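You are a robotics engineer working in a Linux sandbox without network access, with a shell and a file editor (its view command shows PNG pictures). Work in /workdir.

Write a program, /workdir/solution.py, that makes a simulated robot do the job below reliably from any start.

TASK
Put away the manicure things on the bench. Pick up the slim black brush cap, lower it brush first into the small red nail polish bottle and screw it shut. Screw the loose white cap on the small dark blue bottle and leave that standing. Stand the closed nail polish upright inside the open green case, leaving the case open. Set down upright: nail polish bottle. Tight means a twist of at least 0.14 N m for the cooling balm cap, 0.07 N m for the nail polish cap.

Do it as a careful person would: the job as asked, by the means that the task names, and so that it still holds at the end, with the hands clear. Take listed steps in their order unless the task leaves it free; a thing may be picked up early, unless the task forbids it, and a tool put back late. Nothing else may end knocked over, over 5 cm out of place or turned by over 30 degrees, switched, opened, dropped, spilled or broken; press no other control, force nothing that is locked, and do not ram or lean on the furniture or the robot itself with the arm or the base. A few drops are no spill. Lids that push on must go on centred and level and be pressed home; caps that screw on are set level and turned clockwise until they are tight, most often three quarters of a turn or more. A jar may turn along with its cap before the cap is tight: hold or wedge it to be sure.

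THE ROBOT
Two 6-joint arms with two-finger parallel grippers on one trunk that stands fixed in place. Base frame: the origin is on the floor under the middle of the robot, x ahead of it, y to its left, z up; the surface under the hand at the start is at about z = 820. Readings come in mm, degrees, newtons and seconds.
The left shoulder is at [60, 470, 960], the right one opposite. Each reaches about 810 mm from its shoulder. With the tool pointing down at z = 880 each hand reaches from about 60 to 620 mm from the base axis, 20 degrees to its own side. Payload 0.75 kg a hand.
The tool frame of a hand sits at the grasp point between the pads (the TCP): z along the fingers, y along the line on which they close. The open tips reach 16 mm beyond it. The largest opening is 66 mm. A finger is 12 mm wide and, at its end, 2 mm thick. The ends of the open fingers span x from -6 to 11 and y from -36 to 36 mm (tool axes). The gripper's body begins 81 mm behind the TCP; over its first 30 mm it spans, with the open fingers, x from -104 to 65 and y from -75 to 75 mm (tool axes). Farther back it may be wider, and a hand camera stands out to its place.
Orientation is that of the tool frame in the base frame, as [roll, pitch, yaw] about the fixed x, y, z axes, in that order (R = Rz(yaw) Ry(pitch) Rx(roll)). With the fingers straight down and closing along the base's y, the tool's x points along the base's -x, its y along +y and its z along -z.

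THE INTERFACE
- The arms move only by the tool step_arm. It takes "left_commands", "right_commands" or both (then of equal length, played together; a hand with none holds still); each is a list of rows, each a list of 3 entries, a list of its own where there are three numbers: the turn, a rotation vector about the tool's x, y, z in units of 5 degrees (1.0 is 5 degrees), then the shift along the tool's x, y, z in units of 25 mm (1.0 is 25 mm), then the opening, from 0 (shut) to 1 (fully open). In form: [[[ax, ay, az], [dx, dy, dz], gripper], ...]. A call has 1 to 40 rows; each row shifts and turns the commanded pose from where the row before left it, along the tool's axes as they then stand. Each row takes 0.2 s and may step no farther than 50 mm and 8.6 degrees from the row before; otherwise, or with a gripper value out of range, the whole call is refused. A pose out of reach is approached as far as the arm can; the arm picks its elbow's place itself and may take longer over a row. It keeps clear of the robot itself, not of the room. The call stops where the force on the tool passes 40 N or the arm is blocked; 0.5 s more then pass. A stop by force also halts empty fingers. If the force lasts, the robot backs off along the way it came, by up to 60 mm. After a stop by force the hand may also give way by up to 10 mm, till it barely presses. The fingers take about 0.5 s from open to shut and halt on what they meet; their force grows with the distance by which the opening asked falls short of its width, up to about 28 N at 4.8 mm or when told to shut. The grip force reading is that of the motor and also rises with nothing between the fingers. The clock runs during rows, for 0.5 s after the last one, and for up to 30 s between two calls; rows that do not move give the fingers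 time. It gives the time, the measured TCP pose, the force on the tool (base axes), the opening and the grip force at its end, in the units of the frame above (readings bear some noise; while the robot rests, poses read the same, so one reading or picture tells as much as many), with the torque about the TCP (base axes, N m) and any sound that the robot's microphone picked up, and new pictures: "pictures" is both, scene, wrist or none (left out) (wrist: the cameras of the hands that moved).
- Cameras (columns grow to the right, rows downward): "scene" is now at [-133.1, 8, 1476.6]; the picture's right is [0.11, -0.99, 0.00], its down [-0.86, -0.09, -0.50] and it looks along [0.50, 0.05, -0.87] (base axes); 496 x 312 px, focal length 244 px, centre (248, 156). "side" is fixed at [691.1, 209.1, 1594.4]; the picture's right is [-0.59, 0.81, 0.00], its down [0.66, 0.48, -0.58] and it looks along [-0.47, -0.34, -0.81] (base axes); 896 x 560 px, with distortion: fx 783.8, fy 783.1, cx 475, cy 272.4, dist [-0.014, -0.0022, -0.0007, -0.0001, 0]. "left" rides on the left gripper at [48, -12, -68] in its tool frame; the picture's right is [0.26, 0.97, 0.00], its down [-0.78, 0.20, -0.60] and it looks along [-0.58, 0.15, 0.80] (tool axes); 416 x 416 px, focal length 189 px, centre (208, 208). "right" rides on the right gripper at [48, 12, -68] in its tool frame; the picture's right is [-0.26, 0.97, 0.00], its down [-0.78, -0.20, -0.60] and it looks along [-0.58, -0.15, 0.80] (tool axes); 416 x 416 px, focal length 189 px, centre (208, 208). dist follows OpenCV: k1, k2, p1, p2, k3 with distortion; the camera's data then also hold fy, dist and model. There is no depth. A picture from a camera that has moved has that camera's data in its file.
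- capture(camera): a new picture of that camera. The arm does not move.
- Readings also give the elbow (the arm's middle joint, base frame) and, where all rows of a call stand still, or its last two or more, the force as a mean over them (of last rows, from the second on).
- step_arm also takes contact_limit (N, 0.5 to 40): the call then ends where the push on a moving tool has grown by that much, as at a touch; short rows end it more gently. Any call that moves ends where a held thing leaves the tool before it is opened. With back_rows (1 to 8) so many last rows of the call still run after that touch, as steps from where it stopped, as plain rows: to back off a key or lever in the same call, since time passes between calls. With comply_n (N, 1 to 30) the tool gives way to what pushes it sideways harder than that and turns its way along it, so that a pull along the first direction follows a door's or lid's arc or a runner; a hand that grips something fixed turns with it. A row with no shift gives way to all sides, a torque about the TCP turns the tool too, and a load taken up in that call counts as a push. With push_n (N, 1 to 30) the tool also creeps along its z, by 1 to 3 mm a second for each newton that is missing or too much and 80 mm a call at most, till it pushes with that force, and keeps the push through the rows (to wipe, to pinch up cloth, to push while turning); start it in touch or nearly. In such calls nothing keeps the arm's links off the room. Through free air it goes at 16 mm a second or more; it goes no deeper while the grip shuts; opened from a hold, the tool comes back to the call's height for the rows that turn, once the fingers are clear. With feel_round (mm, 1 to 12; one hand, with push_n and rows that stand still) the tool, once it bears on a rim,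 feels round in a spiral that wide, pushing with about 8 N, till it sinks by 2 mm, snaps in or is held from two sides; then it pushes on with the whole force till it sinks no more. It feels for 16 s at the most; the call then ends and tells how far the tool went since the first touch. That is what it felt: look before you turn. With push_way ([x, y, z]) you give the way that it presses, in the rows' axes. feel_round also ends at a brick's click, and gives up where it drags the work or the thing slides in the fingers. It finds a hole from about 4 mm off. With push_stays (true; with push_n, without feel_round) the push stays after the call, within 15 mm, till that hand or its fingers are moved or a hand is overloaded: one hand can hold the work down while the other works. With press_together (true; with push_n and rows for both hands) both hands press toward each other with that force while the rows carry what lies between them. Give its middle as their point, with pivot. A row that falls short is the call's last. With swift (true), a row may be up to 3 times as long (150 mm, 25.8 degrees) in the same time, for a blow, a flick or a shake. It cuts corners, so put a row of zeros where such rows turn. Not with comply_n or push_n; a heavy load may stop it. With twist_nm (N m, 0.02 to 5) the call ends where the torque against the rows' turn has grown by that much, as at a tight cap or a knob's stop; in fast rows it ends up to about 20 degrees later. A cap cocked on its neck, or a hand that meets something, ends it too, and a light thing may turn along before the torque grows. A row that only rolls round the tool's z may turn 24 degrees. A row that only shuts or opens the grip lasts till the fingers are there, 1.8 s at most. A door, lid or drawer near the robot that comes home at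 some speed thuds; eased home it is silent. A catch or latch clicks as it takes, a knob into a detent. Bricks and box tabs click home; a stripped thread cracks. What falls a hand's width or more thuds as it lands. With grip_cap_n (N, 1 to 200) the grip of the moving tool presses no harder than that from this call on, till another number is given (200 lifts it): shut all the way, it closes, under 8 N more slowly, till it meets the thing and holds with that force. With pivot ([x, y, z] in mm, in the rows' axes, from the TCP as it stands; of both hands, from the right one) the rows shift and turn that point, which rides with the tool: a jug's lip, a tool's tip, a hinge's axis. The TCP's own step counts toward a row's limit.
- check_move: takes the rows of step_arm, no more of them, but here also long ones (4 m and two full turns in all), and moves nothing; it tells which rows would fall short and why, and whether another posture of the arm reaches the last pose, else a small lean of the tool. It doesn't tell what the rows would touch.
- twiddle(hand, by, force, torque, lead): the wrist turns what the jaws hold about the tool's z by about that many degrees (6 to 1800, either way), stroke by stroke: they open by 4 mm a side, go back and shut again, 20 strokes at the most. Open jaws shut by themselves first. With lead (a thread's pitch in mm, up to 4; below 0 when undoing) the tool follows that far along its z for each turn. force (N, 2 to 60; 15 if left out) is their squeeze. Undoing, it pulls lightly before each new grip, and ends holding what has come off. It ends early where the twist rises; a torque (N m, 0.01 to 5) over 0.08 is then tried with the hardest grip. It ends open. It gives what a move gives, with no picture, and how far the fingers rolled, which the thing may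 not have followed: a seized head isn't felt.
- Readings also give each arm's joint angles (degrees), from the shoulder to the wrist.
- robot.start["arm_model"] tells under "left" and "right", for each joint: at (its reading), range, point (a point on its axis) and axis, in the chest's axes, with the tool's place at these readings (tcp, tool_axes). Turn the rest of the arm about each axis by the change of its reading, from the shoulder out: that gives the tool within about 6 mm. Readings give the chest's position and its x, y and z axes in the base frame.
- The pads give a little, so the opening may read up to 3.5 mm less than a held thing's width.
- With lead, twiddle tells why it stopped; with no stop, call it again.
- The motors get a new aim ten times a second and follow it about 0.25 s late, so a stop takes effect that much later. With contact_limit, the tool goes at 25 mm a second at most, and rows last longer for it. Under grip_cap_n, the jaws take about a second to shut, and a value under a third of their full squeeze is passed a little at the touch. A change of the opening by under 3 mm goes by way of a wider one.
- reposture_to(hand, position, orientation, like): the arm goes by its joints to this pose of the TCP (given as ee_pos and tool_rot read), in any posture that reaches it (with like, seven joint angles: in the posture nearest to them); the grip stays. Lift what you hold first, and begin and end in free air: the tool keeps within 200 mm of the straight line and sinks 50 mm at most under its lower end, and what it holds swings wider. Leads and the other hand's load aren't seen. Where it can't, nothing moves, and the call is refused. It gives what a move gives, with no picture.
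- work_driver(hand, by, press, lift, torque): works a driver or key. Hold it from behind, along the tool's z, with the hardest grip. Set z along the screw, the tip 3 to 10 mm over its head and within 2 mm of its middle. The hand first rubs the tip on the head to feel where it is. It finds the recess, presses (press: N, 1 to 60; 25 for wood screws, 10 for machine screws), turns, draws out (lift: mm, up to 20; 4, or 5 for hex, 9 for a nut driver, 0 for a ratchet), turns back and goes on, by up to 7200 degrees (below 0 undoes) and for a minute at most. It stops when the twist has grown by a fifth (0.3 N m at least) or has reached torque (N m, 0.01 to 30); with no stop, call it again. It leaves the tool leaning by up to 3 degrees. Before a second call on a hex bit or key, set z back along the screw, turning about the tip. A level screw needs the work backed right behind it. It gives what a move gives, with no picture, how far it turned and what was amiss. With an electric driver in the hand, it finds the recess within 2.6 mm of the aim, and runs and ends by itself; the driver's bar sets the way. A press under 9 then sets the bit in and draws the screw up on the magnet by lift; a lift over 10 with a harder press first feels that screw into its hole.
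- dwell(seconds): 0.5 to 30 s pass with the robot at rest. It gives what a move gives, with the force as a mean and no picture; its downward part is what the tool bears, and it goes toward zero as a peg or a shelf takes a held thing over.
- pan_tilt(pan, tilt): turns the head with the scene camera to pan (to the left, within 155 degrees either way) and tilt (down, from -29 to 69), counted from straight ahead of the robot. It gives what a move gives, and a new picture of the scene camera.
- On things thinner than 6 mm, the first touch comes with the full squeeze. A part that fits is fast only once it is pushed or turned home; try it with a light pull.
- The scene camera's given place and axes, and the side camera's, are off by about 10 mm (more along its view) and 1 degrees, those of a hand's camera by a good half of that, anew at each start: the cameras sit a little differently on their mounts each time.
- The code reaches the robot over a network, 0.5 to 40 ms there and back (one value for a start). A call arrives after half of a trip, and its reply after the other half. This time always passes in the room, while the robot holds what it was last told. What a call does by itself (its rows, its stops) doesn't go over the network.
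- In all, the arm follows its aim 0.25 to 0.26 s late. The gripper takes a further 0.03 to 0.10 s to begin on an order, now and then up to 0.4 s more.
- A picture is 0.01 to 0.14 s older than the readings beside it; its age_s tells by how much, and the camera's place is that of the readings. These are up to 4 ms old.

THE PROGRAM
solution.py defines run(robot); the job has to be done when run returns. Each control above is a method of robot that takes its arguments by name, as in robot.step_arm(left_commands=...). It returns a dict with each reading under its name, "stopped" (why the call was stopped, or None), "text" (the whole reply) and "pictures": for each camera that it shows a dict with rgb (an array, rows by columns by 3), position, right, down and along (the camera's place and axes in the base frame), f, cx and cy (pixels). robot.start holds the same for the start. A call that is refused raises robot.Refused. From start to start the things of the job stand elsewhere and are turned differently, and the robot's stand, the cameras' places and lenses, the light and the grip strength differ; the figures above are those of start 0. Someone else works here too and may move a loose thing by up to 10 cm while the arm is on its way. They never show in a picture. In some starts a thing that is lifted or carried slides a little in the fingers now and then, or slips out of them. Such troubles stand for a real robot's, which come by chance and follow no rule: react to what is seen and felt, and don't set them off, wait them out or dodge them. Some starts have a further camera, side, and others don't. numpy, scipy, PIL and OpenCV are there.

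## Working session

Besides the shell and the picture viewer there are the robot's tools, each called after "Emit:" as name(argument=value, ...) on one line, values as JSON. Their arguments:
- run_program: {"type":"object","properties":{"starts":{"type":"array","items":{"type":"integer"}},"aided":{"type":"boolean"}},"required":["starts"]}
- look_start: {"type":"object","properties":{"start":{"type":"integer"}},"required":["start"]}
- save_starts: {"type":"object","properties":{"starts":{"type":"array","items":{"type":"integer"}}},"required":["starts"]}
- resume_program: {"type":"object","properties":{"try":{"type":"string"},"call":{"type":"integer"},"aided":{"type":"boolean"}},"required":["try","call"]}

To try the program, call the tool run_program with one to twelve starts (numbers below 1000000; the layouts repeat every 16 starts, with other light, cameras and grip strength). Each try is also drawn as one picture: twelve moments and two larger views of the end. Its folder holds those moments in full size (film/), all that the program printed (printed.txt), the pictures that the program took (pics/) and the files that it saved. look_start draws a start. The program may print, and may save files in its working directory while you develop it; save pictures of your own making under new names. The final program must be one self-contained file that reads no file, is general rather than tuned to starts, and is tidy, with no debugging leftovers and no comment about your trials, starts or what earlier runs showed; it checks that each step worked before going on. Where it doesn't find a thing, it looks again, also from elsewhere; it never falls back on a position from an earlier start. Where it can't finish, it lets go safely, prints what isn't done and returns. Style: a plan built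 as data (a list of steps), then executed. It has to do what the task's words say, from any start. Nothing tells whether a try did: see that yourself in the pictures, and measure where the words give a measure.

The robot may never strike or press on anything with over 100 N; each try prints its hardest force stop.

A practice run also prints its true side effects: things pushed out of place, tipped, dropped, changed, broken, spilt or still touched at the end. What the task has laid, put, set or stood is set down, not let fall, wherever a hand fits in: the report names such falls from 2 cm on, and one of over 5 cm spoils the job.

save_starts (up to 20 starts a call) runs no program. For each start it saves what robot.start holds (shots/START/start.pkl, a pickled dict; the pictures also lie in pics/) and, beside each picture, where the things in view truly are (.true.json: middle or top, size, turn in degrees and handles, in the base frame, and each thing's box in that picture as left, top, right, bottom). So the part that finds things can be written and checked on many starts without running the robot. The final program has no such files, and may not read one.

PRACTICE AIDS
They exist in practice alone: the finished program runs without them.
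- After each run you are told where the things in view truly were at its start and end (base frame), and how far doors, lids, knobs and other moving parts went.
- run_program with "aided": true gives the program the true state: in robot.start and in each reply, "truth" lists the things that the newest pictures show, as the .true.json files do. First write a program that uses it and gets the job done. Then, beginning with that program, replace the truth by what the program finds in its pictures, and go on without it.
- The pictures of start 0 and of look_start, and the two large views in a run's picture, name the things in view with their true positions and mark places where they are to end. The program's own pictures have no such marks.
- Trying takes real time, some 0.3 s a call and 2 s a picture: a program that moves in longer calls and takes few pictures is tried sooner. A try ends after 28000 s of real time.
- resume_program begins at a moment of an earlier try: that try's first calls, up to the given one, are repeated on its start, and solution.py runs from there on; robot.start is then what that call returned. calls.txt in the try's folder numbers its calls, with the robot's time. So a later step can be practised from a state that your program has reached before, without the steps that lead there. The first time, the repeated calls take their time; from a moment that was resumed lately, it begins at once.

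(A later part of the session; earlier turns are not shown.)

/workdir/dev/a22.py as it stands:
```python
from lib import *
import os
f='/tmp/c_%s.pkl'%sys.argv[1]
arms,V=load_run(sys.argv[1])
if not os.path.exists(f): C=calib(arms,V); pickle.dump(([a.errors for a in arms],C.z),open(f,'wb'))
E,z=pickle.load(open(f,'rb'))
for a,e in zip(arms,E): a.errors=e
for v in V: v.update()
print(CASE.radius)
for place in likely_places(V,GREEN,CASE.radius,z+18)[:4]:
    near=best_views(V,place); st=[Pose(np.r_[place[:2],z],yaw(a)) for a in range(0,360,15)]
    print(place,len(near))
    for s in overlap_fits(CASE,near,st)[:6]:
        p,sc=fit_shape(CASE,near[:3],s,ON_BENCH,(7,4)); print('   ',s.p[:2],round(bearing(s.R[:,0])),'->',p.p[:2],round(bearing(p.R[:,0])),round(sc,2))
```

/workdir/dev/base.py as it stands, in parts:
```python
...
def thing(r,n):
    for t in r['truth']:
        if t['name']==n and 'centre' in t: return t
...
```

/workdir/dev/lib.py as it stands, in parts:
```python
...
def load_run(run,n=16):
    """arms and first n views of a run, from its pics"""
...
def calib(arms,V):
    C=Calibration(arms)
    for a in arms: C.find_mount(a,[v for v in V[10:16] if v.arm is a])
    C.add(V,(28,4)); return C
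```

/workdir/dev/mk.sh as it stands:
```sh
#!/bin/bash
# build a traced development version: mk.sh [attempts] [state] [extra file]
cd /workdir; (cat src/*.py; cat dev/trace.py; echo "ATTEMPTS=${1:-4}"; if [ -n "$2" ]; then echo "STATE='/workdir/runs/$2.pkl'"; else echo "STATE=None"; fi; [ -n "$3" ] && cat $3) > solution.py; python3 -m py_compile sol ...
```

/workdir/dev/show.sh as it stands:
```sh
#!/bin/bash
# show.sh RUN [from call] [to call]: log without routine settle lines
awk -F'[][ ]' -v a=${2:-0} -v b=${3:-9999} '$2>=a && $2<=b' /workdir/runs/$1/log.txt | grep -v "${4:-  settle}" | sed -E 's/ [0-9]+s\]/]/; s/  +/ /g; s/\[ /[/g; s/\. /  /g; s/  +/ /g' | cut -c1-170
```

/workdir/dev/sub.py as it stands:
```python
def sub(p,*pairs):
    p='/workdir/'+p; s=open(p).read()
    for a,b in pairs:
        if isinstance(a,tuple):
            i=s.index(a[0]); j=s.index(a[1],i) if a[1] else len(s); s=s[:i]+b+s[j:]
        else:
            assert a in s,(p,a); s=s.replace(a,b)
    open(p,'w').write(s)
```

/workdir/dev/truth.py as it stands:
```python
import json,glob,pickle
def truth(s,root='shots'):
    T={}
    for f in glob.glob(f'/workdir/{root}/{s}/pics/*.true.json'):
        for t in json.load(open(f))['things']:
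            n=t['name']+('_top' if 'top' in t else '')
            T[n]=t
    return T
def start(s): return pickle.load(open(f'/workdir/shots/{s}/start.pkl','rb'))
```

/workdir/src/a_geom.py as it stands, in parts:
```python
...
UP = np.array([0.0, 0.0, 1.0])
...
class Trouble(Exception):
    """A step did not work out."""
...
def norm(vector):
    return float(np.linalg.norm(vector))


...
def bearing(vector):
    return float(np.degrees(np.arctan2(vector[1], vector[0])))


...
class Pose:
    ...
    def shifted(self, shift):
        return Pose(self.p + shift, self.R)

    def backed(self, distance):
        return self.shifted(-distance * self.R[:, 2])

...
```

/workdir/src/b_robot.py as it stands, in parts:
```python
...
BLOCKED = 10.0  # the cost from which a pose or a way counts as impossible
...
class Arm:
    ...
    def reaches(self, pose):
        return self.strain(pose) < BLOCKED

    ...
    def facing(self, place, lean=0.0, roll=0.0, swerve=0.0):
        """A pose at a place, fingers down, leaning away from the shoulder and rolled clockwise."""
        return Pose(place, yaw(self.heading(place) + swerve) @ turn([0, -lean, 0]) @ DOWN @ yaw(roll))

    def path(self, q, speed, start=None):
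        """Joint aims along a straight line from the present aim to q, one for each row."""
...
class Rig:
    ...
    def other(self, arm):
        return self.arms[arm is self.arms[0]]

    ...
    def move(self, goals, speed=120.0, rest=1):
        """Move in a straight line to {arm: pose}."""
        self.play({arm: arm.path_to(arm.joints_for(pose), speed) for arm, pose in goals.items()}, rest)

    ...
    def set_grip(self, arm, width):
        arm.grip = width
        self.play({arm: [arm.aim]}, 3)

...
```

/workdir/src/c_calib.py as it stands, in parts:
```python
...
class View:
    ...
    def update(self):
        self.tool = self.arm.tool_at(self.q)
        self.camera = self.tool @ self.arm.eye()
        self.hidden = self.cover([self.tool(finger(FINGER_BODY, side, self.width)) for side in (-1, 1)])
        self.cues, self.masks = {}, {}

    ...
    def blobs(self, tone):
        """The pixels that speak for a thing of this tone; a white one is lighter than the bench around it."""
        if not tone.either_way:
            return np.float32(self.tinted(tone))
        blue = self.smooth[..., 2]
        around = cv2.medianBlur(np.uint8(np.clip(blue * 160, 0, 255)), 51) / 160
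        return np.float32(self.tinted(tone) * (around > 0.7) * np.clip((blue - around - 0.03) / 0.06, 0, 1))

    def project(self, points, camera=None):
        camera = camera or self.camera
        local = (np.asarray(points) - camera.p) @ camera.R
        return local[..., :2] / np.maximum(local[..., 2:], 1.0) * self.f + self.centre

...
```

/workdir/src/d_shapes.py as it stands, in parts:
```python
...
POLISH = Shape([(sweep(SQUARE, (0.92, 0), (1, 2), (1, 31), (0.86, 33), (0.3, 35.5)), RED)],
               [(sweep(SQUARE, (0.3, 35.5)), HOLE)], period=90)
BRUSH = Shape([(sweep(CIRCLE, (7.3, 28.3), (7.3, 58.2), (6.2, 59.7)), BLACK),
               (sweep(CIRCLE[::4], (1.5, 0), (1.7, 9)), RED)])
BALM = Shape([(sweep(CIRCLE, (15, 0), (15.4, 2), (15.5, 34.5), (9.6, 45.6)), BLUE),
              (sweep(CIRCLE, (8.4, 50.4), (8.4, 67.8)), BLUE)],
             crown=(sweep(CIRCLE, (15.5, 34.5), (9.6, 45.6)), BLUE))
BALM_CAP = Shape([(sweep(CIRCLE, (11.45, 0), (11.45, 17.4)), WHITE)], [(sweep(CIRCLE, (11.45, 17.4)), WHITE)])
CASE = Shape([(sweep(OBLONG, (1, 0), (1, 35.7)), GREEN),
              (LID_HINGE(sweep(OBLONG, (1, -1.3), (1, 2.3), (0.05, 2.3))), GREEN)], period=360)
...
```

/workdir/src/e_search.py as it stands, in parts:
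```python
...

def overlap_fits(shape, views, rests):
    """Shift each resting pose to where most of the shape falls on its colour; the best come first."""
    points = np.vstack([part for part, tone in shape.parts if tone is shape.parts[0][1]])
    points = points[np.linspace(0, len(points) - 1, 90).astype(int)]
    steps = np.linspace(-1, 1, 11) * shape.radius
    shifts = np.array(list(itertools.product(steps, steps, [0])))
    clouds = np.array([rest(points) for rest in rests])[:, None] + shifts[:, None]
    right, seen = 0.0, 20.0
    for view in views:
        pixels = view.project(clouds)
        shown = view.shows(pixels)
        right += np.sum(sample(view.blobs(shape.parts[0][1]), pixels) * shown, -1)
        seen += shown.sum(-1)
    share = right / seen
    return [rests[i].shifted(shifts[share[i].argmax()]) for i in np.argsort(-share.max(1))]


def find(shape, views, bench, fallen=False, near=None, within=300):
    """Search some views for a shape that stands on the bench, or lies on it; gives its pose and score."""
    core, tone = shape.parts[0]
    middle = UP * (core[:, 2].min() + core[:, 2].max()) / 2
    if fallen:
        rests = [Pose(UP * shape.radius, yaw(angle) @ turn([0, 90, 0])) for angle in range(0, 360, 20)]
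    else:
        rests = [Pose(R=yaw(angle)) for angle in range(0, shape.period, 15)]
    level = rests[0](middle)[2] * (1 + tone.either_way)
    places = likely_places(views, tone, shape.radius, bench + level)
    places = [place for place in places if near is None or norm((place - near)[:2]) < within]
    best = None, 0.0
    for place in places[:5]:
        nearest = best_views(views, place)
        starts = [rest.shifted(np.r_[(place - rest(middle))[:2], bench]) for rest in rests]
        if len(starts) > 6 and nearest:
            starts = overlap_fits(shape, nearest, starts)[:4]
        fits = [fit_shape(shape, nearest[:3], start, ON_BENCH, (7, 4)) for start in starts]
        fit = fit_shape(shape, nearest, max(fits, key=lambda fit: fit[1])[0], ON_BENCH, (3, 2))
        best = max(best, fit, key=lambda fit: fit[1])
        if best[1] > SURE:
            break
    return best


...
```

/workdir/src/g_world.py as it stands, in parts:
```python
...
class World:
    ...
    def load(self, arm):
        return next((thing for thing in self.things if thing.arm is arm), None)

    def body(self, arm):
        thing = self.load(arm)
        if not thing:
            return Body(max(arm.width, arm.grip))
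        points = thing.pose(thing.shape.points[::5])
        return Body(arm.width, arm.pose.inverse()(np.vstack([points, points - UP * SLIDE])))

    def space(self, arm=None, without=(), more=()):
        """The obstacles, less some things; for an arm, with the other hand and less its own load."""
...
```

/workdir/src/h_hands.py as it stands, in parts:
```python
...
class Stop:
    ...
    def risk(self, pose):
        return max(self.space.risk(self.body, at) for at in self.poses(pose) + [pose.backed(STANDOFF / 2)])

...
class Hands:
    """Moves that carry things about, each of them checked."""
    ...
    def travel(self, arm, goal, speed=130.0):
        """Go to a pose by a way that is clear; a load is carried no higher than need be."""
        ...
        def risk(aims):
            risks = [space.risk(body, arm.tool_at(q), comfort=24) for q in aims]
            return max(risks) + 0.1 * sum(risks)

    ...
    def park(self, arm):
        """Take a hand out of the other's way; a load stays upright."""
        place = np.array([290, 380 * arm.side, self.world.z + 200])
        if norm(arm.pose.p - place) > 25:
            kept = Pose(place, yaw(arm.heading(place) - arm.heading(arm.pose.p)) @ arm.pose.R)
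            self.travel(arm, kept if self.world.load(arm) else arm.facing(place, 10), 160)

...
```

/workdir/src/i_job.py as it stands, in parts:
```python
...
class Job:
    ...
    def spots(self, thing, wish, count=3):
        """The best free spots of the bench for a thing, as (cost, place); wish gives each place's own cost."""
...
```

```bash
cd /workdir/dev; python3 - <<'EOF'
from sub import sub
sub('src/e_search.py',
 (('def overlap_fits','def find('),'''def overlap_fits(shape, views, rests):
    """Shift each resting pose to where its outline encloses most of its colour and least else; the best come first."""
    steps = np.linspace(-0.7, 0.7, 7) * shape.radius
    starts = [rest.shifted([x, y, 0]) for rest in rests for x in steps for y in steps]
    parts = [points[::7] for points, tone in shape.parts if tone is shape.parts[0][1]]
    gains = np.zeros(len(starts))
    for view in views:
        worth = ((2 * view.blobs(shape.parts[0][1]) - 1) * ~view.hidden)[::4, ::4]
        weight = norm(view.camera.p - rests[0](shape.middle)) ** 2
        for i, start in enumerate(starts):
            inside = np.zeros(worth.shape, np.uint8)
            for points in parts:
                cv2.fillConvexPoly(inside, cv2.convexHull(np.int32(view.project(start(points)) * 4)), 1, shift=4)
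            gains[i] += weight * np.sum(worth * inside)
    gains = gains.reshape(len(rests), -1)
    return [starts[i * gains.shape[1] + gains[i].argmax()] for i in np.argsort(-gains.max(1))]


'''))
EOF
python3 a22.py 020_start5 | head -8; cat > a23.py <<'EOF'
from lib import *
import os
for run in sys.argv[1:]:
    f='/workdir/v/c_%s.pkl'%run; arms,V=load_run(run)
    if not os.path.exists(f): C=calib(arms,V); pickle.dump(([a.errors for a in arms],C.z),open(f,'wb'))
    E,z=pickle.load(open(f,'rb'))
    for a,e in zip(arms,E): a.errors=e
    for v in V: v.update()
    out=[]; t=time.time()
    for sh in (POLISH,BALM,BRUSH,BALM_CAP,CASE):
        p,s=find(sh,V,z); out.append('%s %.2f'%(p and p.p[:2].round(),s))
    print(run,*out,round(bearing(p.R[:,0])),'%.1fs'%(time.time()-t))
EOF
python3 a23.py 019_start{1,2,3,4} 020_start{5,6}
```

```text
69.99185842870419
[449.   172.   838.43] 4
    [432.67 172.  ] -105 -> [427.95 172.05] -99 0.66
    [432.67 172.  ] -90 -> [428.24 171.92] -98 0.69
    [432.67 172.  ] -75 -> [431.59 171.25] -80 0.14
    [432.67 172.  ] -120 -> [432.73 171.88] -112 0.12
    [449.   188.33] -135 -> [444.38 191.2 ] -126 0.14
    [432.67 155.67] -60 -> [430.52 161.88] -64 0.05
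019_start1 [ 358. -170.] 0.91 [460.  43.] 0.85 [ 445. -200.] 0.90 [385.  -0.] 0.94 [362. 170.] 0.91 77 0.7s
019_start2 [433. -88.] 0.98 [483. -50.] 0.96 [ 449. -199.] 0.98 [389.   1.] 0.94 [478. 218.] 0.69 -65 0.7s
019_start3 [457.  35.] 0.95 [395. -44.] 0.95 [ 399. -201.] 0.96 [341.  -1.] 0.96 [365. 248.] 0.86 -97 0.9s
019_start4 [ 460. -155.] 1.00 [390. -80.] 0.90 [ 448. -200.] 0.96 [389.   0.] 0.93 [395. 281.] 0.82 -165 0.8s
020_start5 [ 347. -188.] 0.78 [412. -26.] 0.94 [ 400. -195.] 0.96 [336.   4.] 0.92 [428. 172.] 0.70 -99 1.1s
020_start6 [337. -15.] 0.95 [535. 103.] 0.86 [ 397. -148.] 0.91 [338.  52.] 0.93 [375. 309.] 0.77 -49 0.9s
```

```bash
cd /workdir; cat > dev/drop.py <<'EOF'
import os
DROPS={'5':['brush cap','nail polish3','blue bottle3'],'7':['nail polish0','white cap','nail polish3'],'8':['brush cap','white cap','blue bottle3']}[os.getcwd().split('start')[-1]]
_carry=Hands.carry
def carry(self,thing,goals,*a,**k):
    key=thing.name+str(getattr(thing,'stage',''))
    if key in DROPS:
        DROPS.remove(key); arm=thing.arm; rng=np.random.default_rng(G['P'].n)
        place=G['job'].spots(thing,lambda p:np.linalg.norm(p-[370,-60*(arm.side<0)+60*(arm.side>0),0],axis=1)/20,1)[0][1]
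        for _ in range(200):
            pose=arm.facing(place+UP*(thing.held_at.height*.6+38),rng.uniform(55,62),rng.uniform(-150,150),rng.uniform(-50,50))
            if arm.reaches(pose) and self.world.space(arm).risk(self.world.body(arm),pose)<BLOCKED: break
        self.park(self.rig.other(arm)); self.travel(arm,pose); self.rig.set_grip(arm,60); self.rig.move({arm:arm.pose.backed(80)}); self.rig.set_grip(arm,0)
        raise Trouble('test drop of '+key)
    return _carry(self,thing,goals,*a,**k)
Hands.carry=carry
EOF
dev/mk.sh 10 "" dev/drop.py
```

```text
(no output)
```

Emit:
run_program(starts=[5,7,8], aided=true)

```text
start 5: the program ran to its end; ended at 116 s after 77 calls; force stops 0; side effects: none; picture: runs/021_start5/film.png
truly, at the start (base frame, mm): nail polish bottle middle [347.0, -192.0, 837.0], turned -17.0 degrees; cooling balm bottle middle [415.0, -32.0, 854.0], turned -173.0 degrees; travel soap case top [433.0, 166.0, 823.0], turned -99.0 degrees; nail polish cap middle [400.0, -200.0, 850.0], turned -90.0 degrees; cooling balm cap middle [340.0, 0.0, 829.0], turned -90.0 degrees; travel soap case lid middle [484.0, 158.0, 887.0], turned to 120.0 degrees (shut 0.0, open 140.0); travel soap case middle [433.0, 166.0, 838.0], turned -99.0 degrees; lipstick cap middle [540.0, -270.0, 871.0], turned -90.0 degrees; makeup sponge middle [555.0, -200.0, 834.0]; lipstick middle [540.0, -270.0, 853.0], turned -90.0 degrees; hand soap pump middle [554.0, 250.0, 975.0], slid to -0.0 (shut 0.0, open 12.0); wax pot middle [590.0, -72.0, 864.0], turned -110.0 degrees; hand soap bottle middle [565.0, 250.0, 886.0], turned -90.0 degrees; mouthwash cap middle [555.0, 370.0, 982.0], turned -90.0 degrees; face cream lid middle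 [680.0, -220.0, 866.0], turned -90.0 degrees; face cream jar middle [680.0, -220.0, 844.0], turned -90.0 degrees
truly, at the end (base frame, mm): nail polish bottle middle [347.0, -192.0, 837.0], turned -17.0 degrees; cooling balm bottle middle [415.0, -32.0, 854.0], turned -173.0 degrees; travel soap case top [433.0, 166.0, 823.0], turned -99.0 degrees; mouthwash cap middle [555.0, 370.0, 982.0], turned -90.0 degrees; mouthwash bottle middle [555.0, 370.0, 904.0], turned -90.0 degrees; hand soap pump middle [554.0, 250.0, 975.0], slid to -0.0 (shut 0.0, open 12.0); towel tongs middle [522.0, -455.0, 828.0], turned -90.0 degrees; travel soap case middle [433.0, 166.0, 838.0], turned -99.0 degrees; lipstick cap middle [540.0, -270.0, 871.0], turned -90.0 degrees; travel soap case lid middle [484.0, 158.0, 887.0], turned to 120.0 degrees (shut 0.0, open 140.0); hand soap bottle middle [565.0, 250.0, 886.0], turned -90.0 degrees; lipstick middle [540.0, -270.0, 853.0], turned -90.0 degrees; sprung arm of the tongs middle [549.0, -470.0, 828.0], turned to 12.0 degrees (shut 0.0, open 12.0); toothbrush middle [525.0, 534.0, 827.0], turned -86.0 degrees; makeup sponge middle [555.0, -200.0, 834.0]; beaker middle [630.0, 465.0, 865.0], turned -90.0 degrees
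truly, parts that move: travel soap case lid turns from 0 (shut) to 140 (open) degrees: 120 at the start, 120 to 120 on the way, 120 at the end; hand soap pump slides from 0 (shut) to 12 (open) mm: -0 at the start, -0 to -0 on the way, -0 at the end; sprung arm of the tongs turns from 0 (shut) to 12 (open) degrees: 12 at the start, 12 to 12 on the way, 12 at the end; toothbrush key slides from 0 (shut) to 3 (open) mm: -0 at the start, -0 to -0 on the way, -0 at the end; right bench drawer slides from 0 (shut) to 400 (open) mm: 0 at the start, 0 to 0 on the way, 0 at the end; middle bench drawer slides from 0 (shut) to 400 (open) mm: 0 at the start, 0 to 0 on the way, 0 at the end; wax warmer dial turns from 0 (shut) to 180 (open) degrees: 0 at the start, 0 to 0 on the way, 0 at the end
Could not lower the brush cap into the nail polish: test drop of brush cap.
Could not right what has fallen: there is no room for the hands to meet.
Could not right what has fallen: there is no room for the hands to meet.
Could not right what has fallen: there is no room for the hands to meet.
Could not right what has fallen: there is no room for the hands to meet.
Could not right what has fallen: there is no room for the hands to meet.
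Could not right what has fallen: there is no room for the hands to meet.
Not done: lower the brush cap into the nail polish; screw the brush cap on; tighten the brush cap; set the nail polish down; make room for the blue bottle; put the white cap on the blue bottle; screw the white cap on; tighten the white cap; leave the blue bottle standing in its place; stand the nail polish in the case.

start 7: the program ran to its end; ended at 140 s after 103 calls; force stops 0; side effects: none; picture: runs/021_start7/film.png
truly, at the start (base frame, mm): nail polish bottle middle [416.0, -96.0, 837.0], turned -74.0 degrees; cooling balm bottle middle [369.0, 121.0, 854.0], turned 98.0 degrees; travel soap case top [393.0, 254.0, 823.0], turned 38.0 degrees; nail polish cap middle [400.0, -150.0, 850.0], turned -90.0 degrees; travel soap case lid middle [361.0, 295.0, 887.0], turned to 120.0 degrees (shut 0.0, open 140.0); hand soap pump middle [554.0, 300.0, 975.0], slid to -0.0 (shut 0.0, open 12.0); cooling balm cap middle [340.0, 50.0, 829.0], turned -90.0 degrees; travel soap case middle [393.0, 254.0, 838.0], turned 38.0 degrees; mouthwash cap middle [555.0, 420.0, 982.0], turned -90.0 degrees; lipstick cap middle [540.0, -220.0, 871.0], turned -90.0 degrees; makeup sponge middle [555.0, -150.0, 834.0]; lipstick middle [540.0, -220.0, 853.0], turned -90.0 degrees; hand soap bottle middle [565.0, 300.0, 886.0], turned -90.0 degrees; mouthwash bottle middle [555.0, 420.0, 904.0], turned -90.0 degrees; wax pot middle [590.0, -22.0, 864.0], turned -110.0 degrees; toothbrush key middle [653.0, 335.0, 920.0], slid to -0.0 (shut 0.0, open 3.0)
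truly, at the end (base frame, mm): nail polish bottle middle [309.0, -21.0, 837.0], turned 151.0 degrees; cooling balm bottle middle [369.0, 121.0, 854.0], turned 98.0 degrees; travel soap case top [393.0, 254.0, 823.0], turned 38.0 degrees; travel soap case lid middle [361.0, 295.0, 887.0], turned to 120.0 degrees (shut 0.0, open 140.0); travel soap case middle [393.0, 254.0, 838.0], turned 38.0 degrees; mouthwash cap middle [555.0, 420.0, 982.0], turned -90.0 degrees; hand soap pump middle [554.0, 300.0, 975.0], slid to -0.0 (shut 0.0, open 12.0); nail polish cap middle [413.0, -179.0, 828.0], turned -49.0 degrees; mouthwash bottle middle [555.0, 420.0, 904.0], turned -90.0 degrees; towel tongs middle [522.0, -405.0, 828.0], turned -90.0 degrees; hand soap bottle middle [565.0, 300.0, 886.0], turned -90.0 degrees; sprung arm of the tongs middle [549.0, -420.0, 828.0], turned to 12.0 degrees (shut 0.0, open 12.0); lipstick cap middle [540.0, -220.0, 871.0], turned -90.0 degrees; lipstick middle [540.0, -220.0, 853.0], turned -90.0 degrees; cooling balm cap middle [340.0, 50.0, 829.0], turned -90.0 degrees; right bench drawer middle [460.0, -348.0, 669.0], slid to 0.0 (shut 0.0, open 400.0)
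truly, parts that move: travel soap case lid turns from 0 (shut) to 140 (open) degrees: 120 at the start, 120 to 120 on the way, 120 at the end; hand soap pump slides from 0 (shut) to 12 (open) mm: -0 at the start, -0 to -0 on the way, -0 at the end; toothbrush key slides from 0 (shut) to 3 (open) mm: -0 at the start, -0 to -0 on the way, -0 at the end; sprung arm of the tongs turns from 0 (shut) to 12 (open) degrees: 12 at the start, 12 to 12 on the way, 12 at the end; middle bench drawer slides from 0 (shut) to 400 (open) mm: 0 at the start, 0 to 0 on the way, 0 at the end; right bench drawer slides from 0 (shut) to 400 (open) mm: 0 at the start, 0 to 0 on the way, 0 at the end
Could not make room for the nail polish: test drop of nail polish0.
Could not right what has fallen: the nail polish lies the other way round.
Could not make room for the nail polish: the hand can't bring the nail polish to its place.
Could not make room for the nail polish: the hand can't bring the nail polish to its place.
Could not make room for the nail polish: the hand can't bring the nail polish to its place.
Could not make room for the nail polish: the hand can't bring the nail polish to its place.
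Could not make room for the nail polish: the hand can't bring the nail polish to its place.
Not done: make room for the nail polish; lower the brush cap into the nail polish; screw the brush cap on; tighten the brush cap; set the nail polish down; make room for the blue bottle; put the white cap on the blue bottle; screw the white cap on; tighten the white cap; leave the blue bottle standing in its place; stand the nail polish in the case.

start 8: the program ran to its end; ended at 72 s after 57 calls; force stops 0; side effects: none; picture: runs/021_start8/film.png
truly, at the start (base frame, mm): nail polish bottle middle [448.0, -132.0, 837.0], turned -64.0 degrees; cooling balm bottle middle [385.0, -86.0, 854.0], turned -59.0 degrees; travel soap case top [372.0, 301.0, 823.0], turned -117.0 degrees; nail polish cap middle [400.0, -200.0, 850.0], turned -90.0 degrees; cooling balm cap middle [340.0, 0.0, 829.0], turned -90.0 degrees; travel soap case lid middle [418.0, 277.0, 887.0], turned to 120.0 degrees (shut 0.0, open 140.0); hand soap pump middle [554.0, 250.0, 975.0], slid to -0.0 (shut 0.0, open 12.0); lipstick cap middle [540.0, -270.0, 871.0], turned -90.0 degrees; travel soap case middle [372.0, 301.0, 838.0], turned -117.0 degrees; lipstick middle [540.0, -270.0, 853.0], turned -90.0 degrees; makeup sponge middle [555.0, -200.0, 834.0]; hand soap bottle middle [565.0, 250.0, 886.0], turned -90.0 degrees; mouthwash cap middle [555.0, 370.0, 982.0], turned -90.0 degrees; wax pot middle [590.0, -72.0, 864.0], turned -110.0 degrees; face cream lid middle [680.0, -220.0, 866.0], turned -90.0 degrees; mouthwash bottle middle [555.0, 370.0, 904.0], turned -90.0 degrees
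truly, at the end (base frame, mm): nail polish bottle middle [457.0, -136.0, 837.0], turned -73.0 degrees; cooling balm bottle middle [385.0, -86.0, 854.0], turned -59.0 degrees; travel soap case top [372.0, 301.0, 823.0], turned -117.0 degrees; travel soap case lid middle [418.0, 277.0, 887.0], turned to 120.0 degrees (shut 0.0, open 140.0); travel soap case middle [372.0, 301.0, 838.0], turned -117.0 degrees; nail polish cap middle [400.0, -200.0, 850.0], turned -90.0 degrees; mouthwash cap middle [555.0, 370.0, 982.0], turned -90.0 degrees; mouthwash bottle middle [555.0, 370.0, 904.0], turned -90.0 degrees; hand soap pump middle [554.0, 250.0, 975.0], slid to -0.0 (shut 0.0, open 12.0); lipstick cap middle [540.0, -270.0, 871.0], turned -90.0 degrees; towel tongs middle [522.0, -455.0, 828.0], turned -90.0 degrees; lipstick middle [540.0, -270.0, 853.0], turned -90.0 degrees; sprung arm of the tongs middle [548.0, -470.0, 828.0], turned to 12.0 degrees (shut 0.0, open 12.0); hand soap bottle middle [565.0, 250.0, 886.0], turned -90.0 degrees; toothbrush middle [525.0, 534.0, 827.0], turned -86.0 degrees; makeup sponge middle [555.0, -200.0, 834.0]
truly, parts that move: travel soap case lid turns from 0 (shut) to 140 (open) degrees: 120 at the start, 120 to 120 on the way, 120 at the end; hand soap pump slides from 0 (shut) to 12 (open) mm: -0 at the start, -0 to -0 on the way, -0 at the end; sprung arm of the tongs turns from 0 (shut) to 12 (open) degrees: 12 at the start, 12 to 12 on the way, 12 at the end; toothbrush key slides from 0 (shut) to 3 (open) mm: -0 at the start, -0 to -0 on the way, -0 at the end; wax warmer dial turns from 0 (shut) to 180 (open) degrees: 0 at the start, 0 to 0 on the way, 0 at the end; right bench drawer slides from 0 (shut) to 400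 (open) mm: 0 at the start, 0 to 0 on the way, 0 at the end
Could not make room for the nail polish: the nail polish can't be made out in the fingers.
Could not make room for the nail polish: the nail polish can't be made out in the fingers.
Could not make room for the nail polish: the nail polish can't be made out in the fingers.
Could not make room for the nail polish: the nail polish can't be made out in the fingers.
Could not make room for the nail polish: the nail polish can't be made out in the fingers.
Could not make room for the nail polish: the nail polish can't be made out in the fingers.
Not done: make room for the nail polish; lower the brush cap into the nail polish; screw the brush cap on; tighten the brush cap; set the nail polish down; make room for the blue bottle; put the white cap on the blue bottle; screw the white cap on; tighten the white cap; leave the blue bottle standing in its place; stand the nail polish in the case.
```

```bash
cd /workdir; echo S5; dev/show.sh 021_start5 33 80 | grep -v travel | head -16; echo S7; dev/show.sh 021_start7 25 103 | grep -v "==" | head -34; echo S8; dev/show.sh 021_start8 25 44 XX | head -16; python3 - <<'EOF'
import cv2,numpy as np
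a=[cv2.imread('/workdir/runs/021_start%d/sheet0.png'%s)[:200*k] for s,k in((5,1),(7,1),(8,1))]
cv2.imwrite('/workdir/v/a.png',np.vstack(a))
EOF
```

```text
S5
[36] grip r [354.9 -79.2 69 ] q6 153 F[1 1 4.] w60.0
[38] grip r [289.4 -86.2 112.1] q6 149 F[4 12 -5.] w0.0
[38] TROUBLE lower the brush cap into the nail polish : test drop of brush cap
[38] == (from 24) lower the brush cap into the nail polish
[55] search True 10 brush cap [519 -67.1 7.3] tilt90.0 | err[1 1.2 -0.7] tilt90 yaw-86.0
[55] == (from 38) find the things
[55] plan brush cap 1.97 right lean66 q6 -120 h34 0.2s
[58] fit 0.99 brush cap [519.1 -66.9 7.3] tilt90.0 | err[1.2 1.3 -0.7] tilt90 yaw-86.0 
[70] grip r [480.1 -68.9 16.6] q6 -120 F[8 9 2.] w13.8
[72] meeting None 0.0s
[72] TROUBLE right what has fallen : there is no room for the hands to meet
[72] == (from 55) right what has fallen
[72] meeting None 0.0s
[72] TROUBLE right what has fallen : there is no room for the hands to meet
[72] meeting None 0.0s
[72] TROUBLE right what has fallen : there is no room for the hands to meet
S7
[25] travel l [291.3 378.3 202.9] q6 0 F[11 -6 3.] w65.7 off [1.3 -1.7 2.9] 0.1s
[26] travel r [424.4 -97.1 84.7] q6 121 F[4 4 6.] w44.1 off [2.3 -0 1.7] 0.0s
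[27] fit 0.77 nail polish [421.5 -98.3 0 ] tilt0.0 | err[-0.6 -1.2 0.8] tilt0 yaw-74.0 
[35] grip r [421.3 -98.8 21.9] q6 117 F[3 3 5.] w24.2
[38] travel r [377.2 -57.9 56.8] q6 115 F[3 0 5.] w24.1 off [2.2 2.1 9.2] 0.1s
[39] grip r [376.8 -58 56.5] q6 115 F[-3 -1 1.] w60.1
[41] grip r [383.8 -123.2 98.1] q6 118 F[12 8 -6.] w0.0
[41] TROUBLE make room for the nail polish : test drop of nail polish0
[43] travel r [288.5 -380 202.8] q6 -0 F[12 4 4.] w0.0 off [-1.5 0 2.8] 0.1s
[58] search True 10 nail polish [342.8 -121.8 13.1] tilt90.0 | err[-1.1 -2 0.1] tilt92 yaw171.0
[58] plan nail polish 0.36 right lean90 q6 -28 h12 0.0s
[59] travel l [289 375.8 202.9] q6 1 F[11 -6 3.] w65.7 off [-1 -4.2 2.9] 0.0s
[60] travel r [344.3 -134.5 81.4] q6 -28 F[2 4 6.] w44.2 off [4.1 -1.1 1.3] 0.0s
[61] fit 0.64 nail polish [338.7 -154.5 13.1] tilt90.0 | err[-0.5 0.3 0.1] tilt92 yaw171.0 FAIL
[61] TROUBLE right what has fallen : the nail polish lies the other way round
[61] plan nail polish 0.40 right lean90 q6 -38 h12 0.0s
[62] travel r [338 -142.1 73.6] q6 -37 F[12 14 -1.] w44.2 off [-1.3 0.4 -6.5] 0.0s
[63] fit 0.71 nail polish [338.6 -154.3 13.1] tilt90.0 | err[-0.8 0.5 0.1] tilt92 yaw171.0 
[71] grip r [339.9 -142 21 ] q6 -38 F[-7 -8 1.] w28.1
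[73] meeting [360.1 34 927.9] 0.1s
[74] travel r [361.5 31 113.3] q6 -71 F[-11 -14 1.] w28.1 off [1.4 -3 8.1] 0.0s
[75] travel l [363.4 95.7 159.8] q6 11 F[-10 10 -1.] w44.0 off [2.9 1.4 -5.8] 0.0s
[77] fit 0.34 nail polish [362.1 29.4 101 ] tilt45.7 inhand[-1.1 0 0.8] a91.0 w28.1 | err[-0.1 1.2 0.3] tilt47 yaw-130.0 
[90] grip l [363.9 54.3 126.1] q6 5 F[10 -7 0.] w24.7
[91] grip r [363.3 32.4 114.1] q6 -71 F[-4 -4 -1.] w45.9
[93] travel r [290.5 -381.3 203.2] q6 -2 F[11 5 4.] w45.9 off [0.5 -1.3 3.2] 0.0s
[93] TROUBLE make room for the nail polish : the hand can't bring the nail polish to its place
[93] TROUBLE make room for the nail polish : the hand can't bring the nail polish to its place
[93] TROUBLE make room for the nail polish : the hand can't bring the nail polish to its place
[93] TROUBLE make room for the nail polish : the hand can't bring the nail polish to its place
[93] TROUBLE make room for the nail polish : the hand can't bring the nail polish to its place
[94] travel l [315.1 -22.3 63.7] q6 -26 F[-13 24 -3.] w24.5 off [1.2 -1.6 0.6] 0.0s
[95] fit 0.40 nail polish [315.3 -19.9 28.7] tilt2.8 inhand[1 -0.2 1.1] a2.2 w24.5 | err[-0 0.4 1.4] tilt2 yaw152.0 
[99] lower True l [314.9 -23.4 36.2] q6 -26 F[9 -22 13.] w24.4
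S8
[25] travel l [292.6 377.8 201.9] q6 -0 F[10 -5 3.] w66.1 off [2.6 -2.2 1.9] 0.1s
[26] travel r [440.7 -123.7 86.7] q6 -69 F[1 1 6.] w43.7 off [1 0.4 5.2] 0.1s
[27] fit 0.93 nail polish [446.1 -136.1 0 ] tilt0.0 | err[-0.5 0 0.8] tilt0 yaw-64.0 
[28] settle r [438.6 -123.5 79 ] q6 -65 F[-15 -15 -3.] w43.7 off [-1.6 -0 -2.6]
[30] settle r [444 -133.3 29.7] q6 -64 F[2 4 5.] w43.7 off [-0.8 -0.3 -2 ]
[33] settle r [445.7 -134.9 22.5] q6 -64 F[-13 -12 0.] w43.7 off [0.2 -0.1 -0.4]
[34] grip r [445.7 -134.9 22.5] q6 -64 F[-4 -4 2.] w24.5
[36] settle r [446.2 -135.2 48.7] q6 -65 F[17 15 -3.] w24.5 off [0.4 -0.3 -1.8]
[37] travel r [335.7 -158.1 53.8] q6 -21 F[12 13 -4.] w24.5 off [0.3 0.7 3.3] 0.0s
[38] fit 0.28 nail polish [335.6 -159.2 31.3] tilt0.8 inhand[-0.1 -0 -0.4] a12.1 w24.5 | err[-0.3 0.8 1.1] tilt1 yaw-103.0 FAIL
[38] TROUBLE make room for the nail polish : the nail polish can't be made out in the fingers
[38] == (from 24) make room for the nail polish
[39] travel r [335.2 -158.4 54.7] q6 -21 F[-7 -7 -2.] w24.5 off [-0.2 0.4 4.2] 0.0s
[40] fit 0.24 nail polish [335 -159.5 32.2] tilt0.5 inhand[-0.1 -0 -0.4] a12.1 w24.5 | err[0.2 0.5 -0 ] tilt1 yaw-104.0 FAIL
[40] TROUBLE make room for the nail polish : the nail polish can't be made out in the fingers
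[40] == (from 38) make room for the nail polish
```

View /workdir/v/a.png

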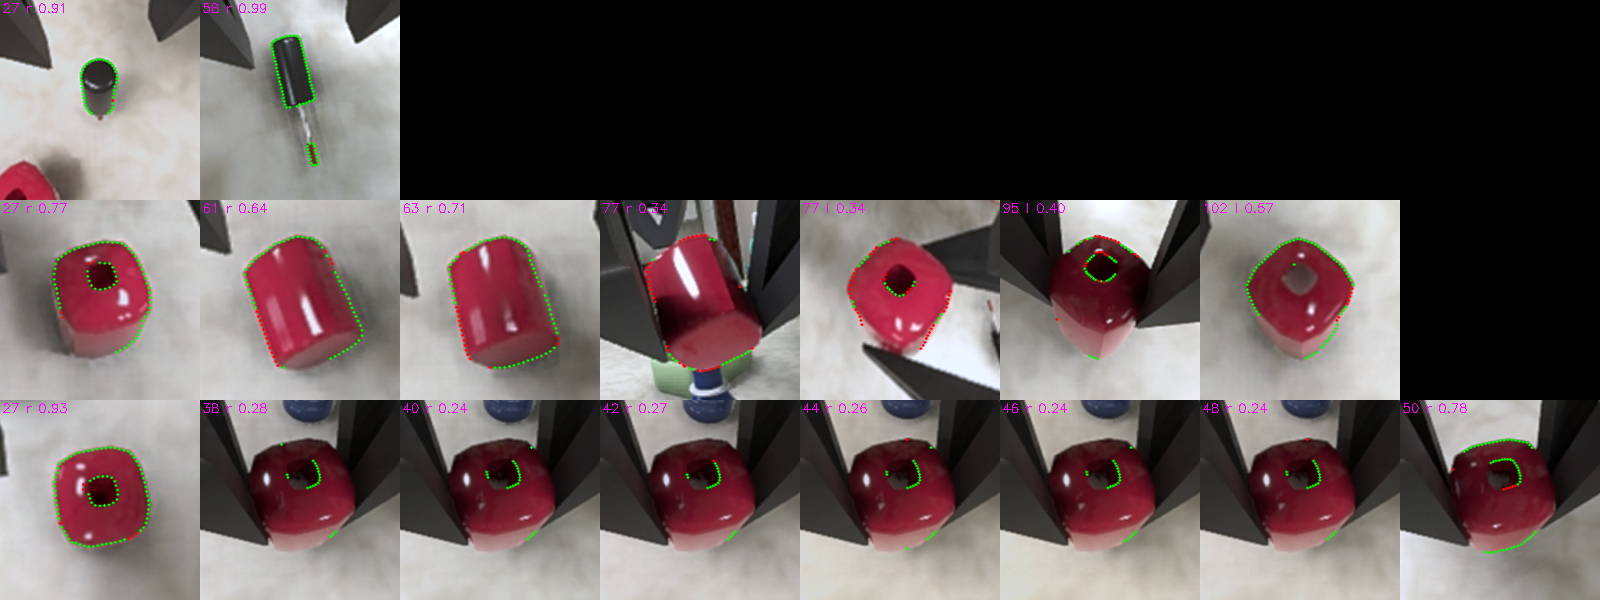

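```bash
cd /workdir; ls; wc -l src/*.py
```

```text
__pycache__
dev
pics
runs
shots
solution.py
src
start0
v
  149 src/a_geom.py
  198 src/b_robot.py
  269 src/c_calib.py
  178 src/d_shapes.py
   91 src/e_search.py
   63 src/f_space.py
  195 src/g_world.py
  279 src/h_hands.py
  299 src/i_job.py
   50 src/j_plan.py
 1771 total
```

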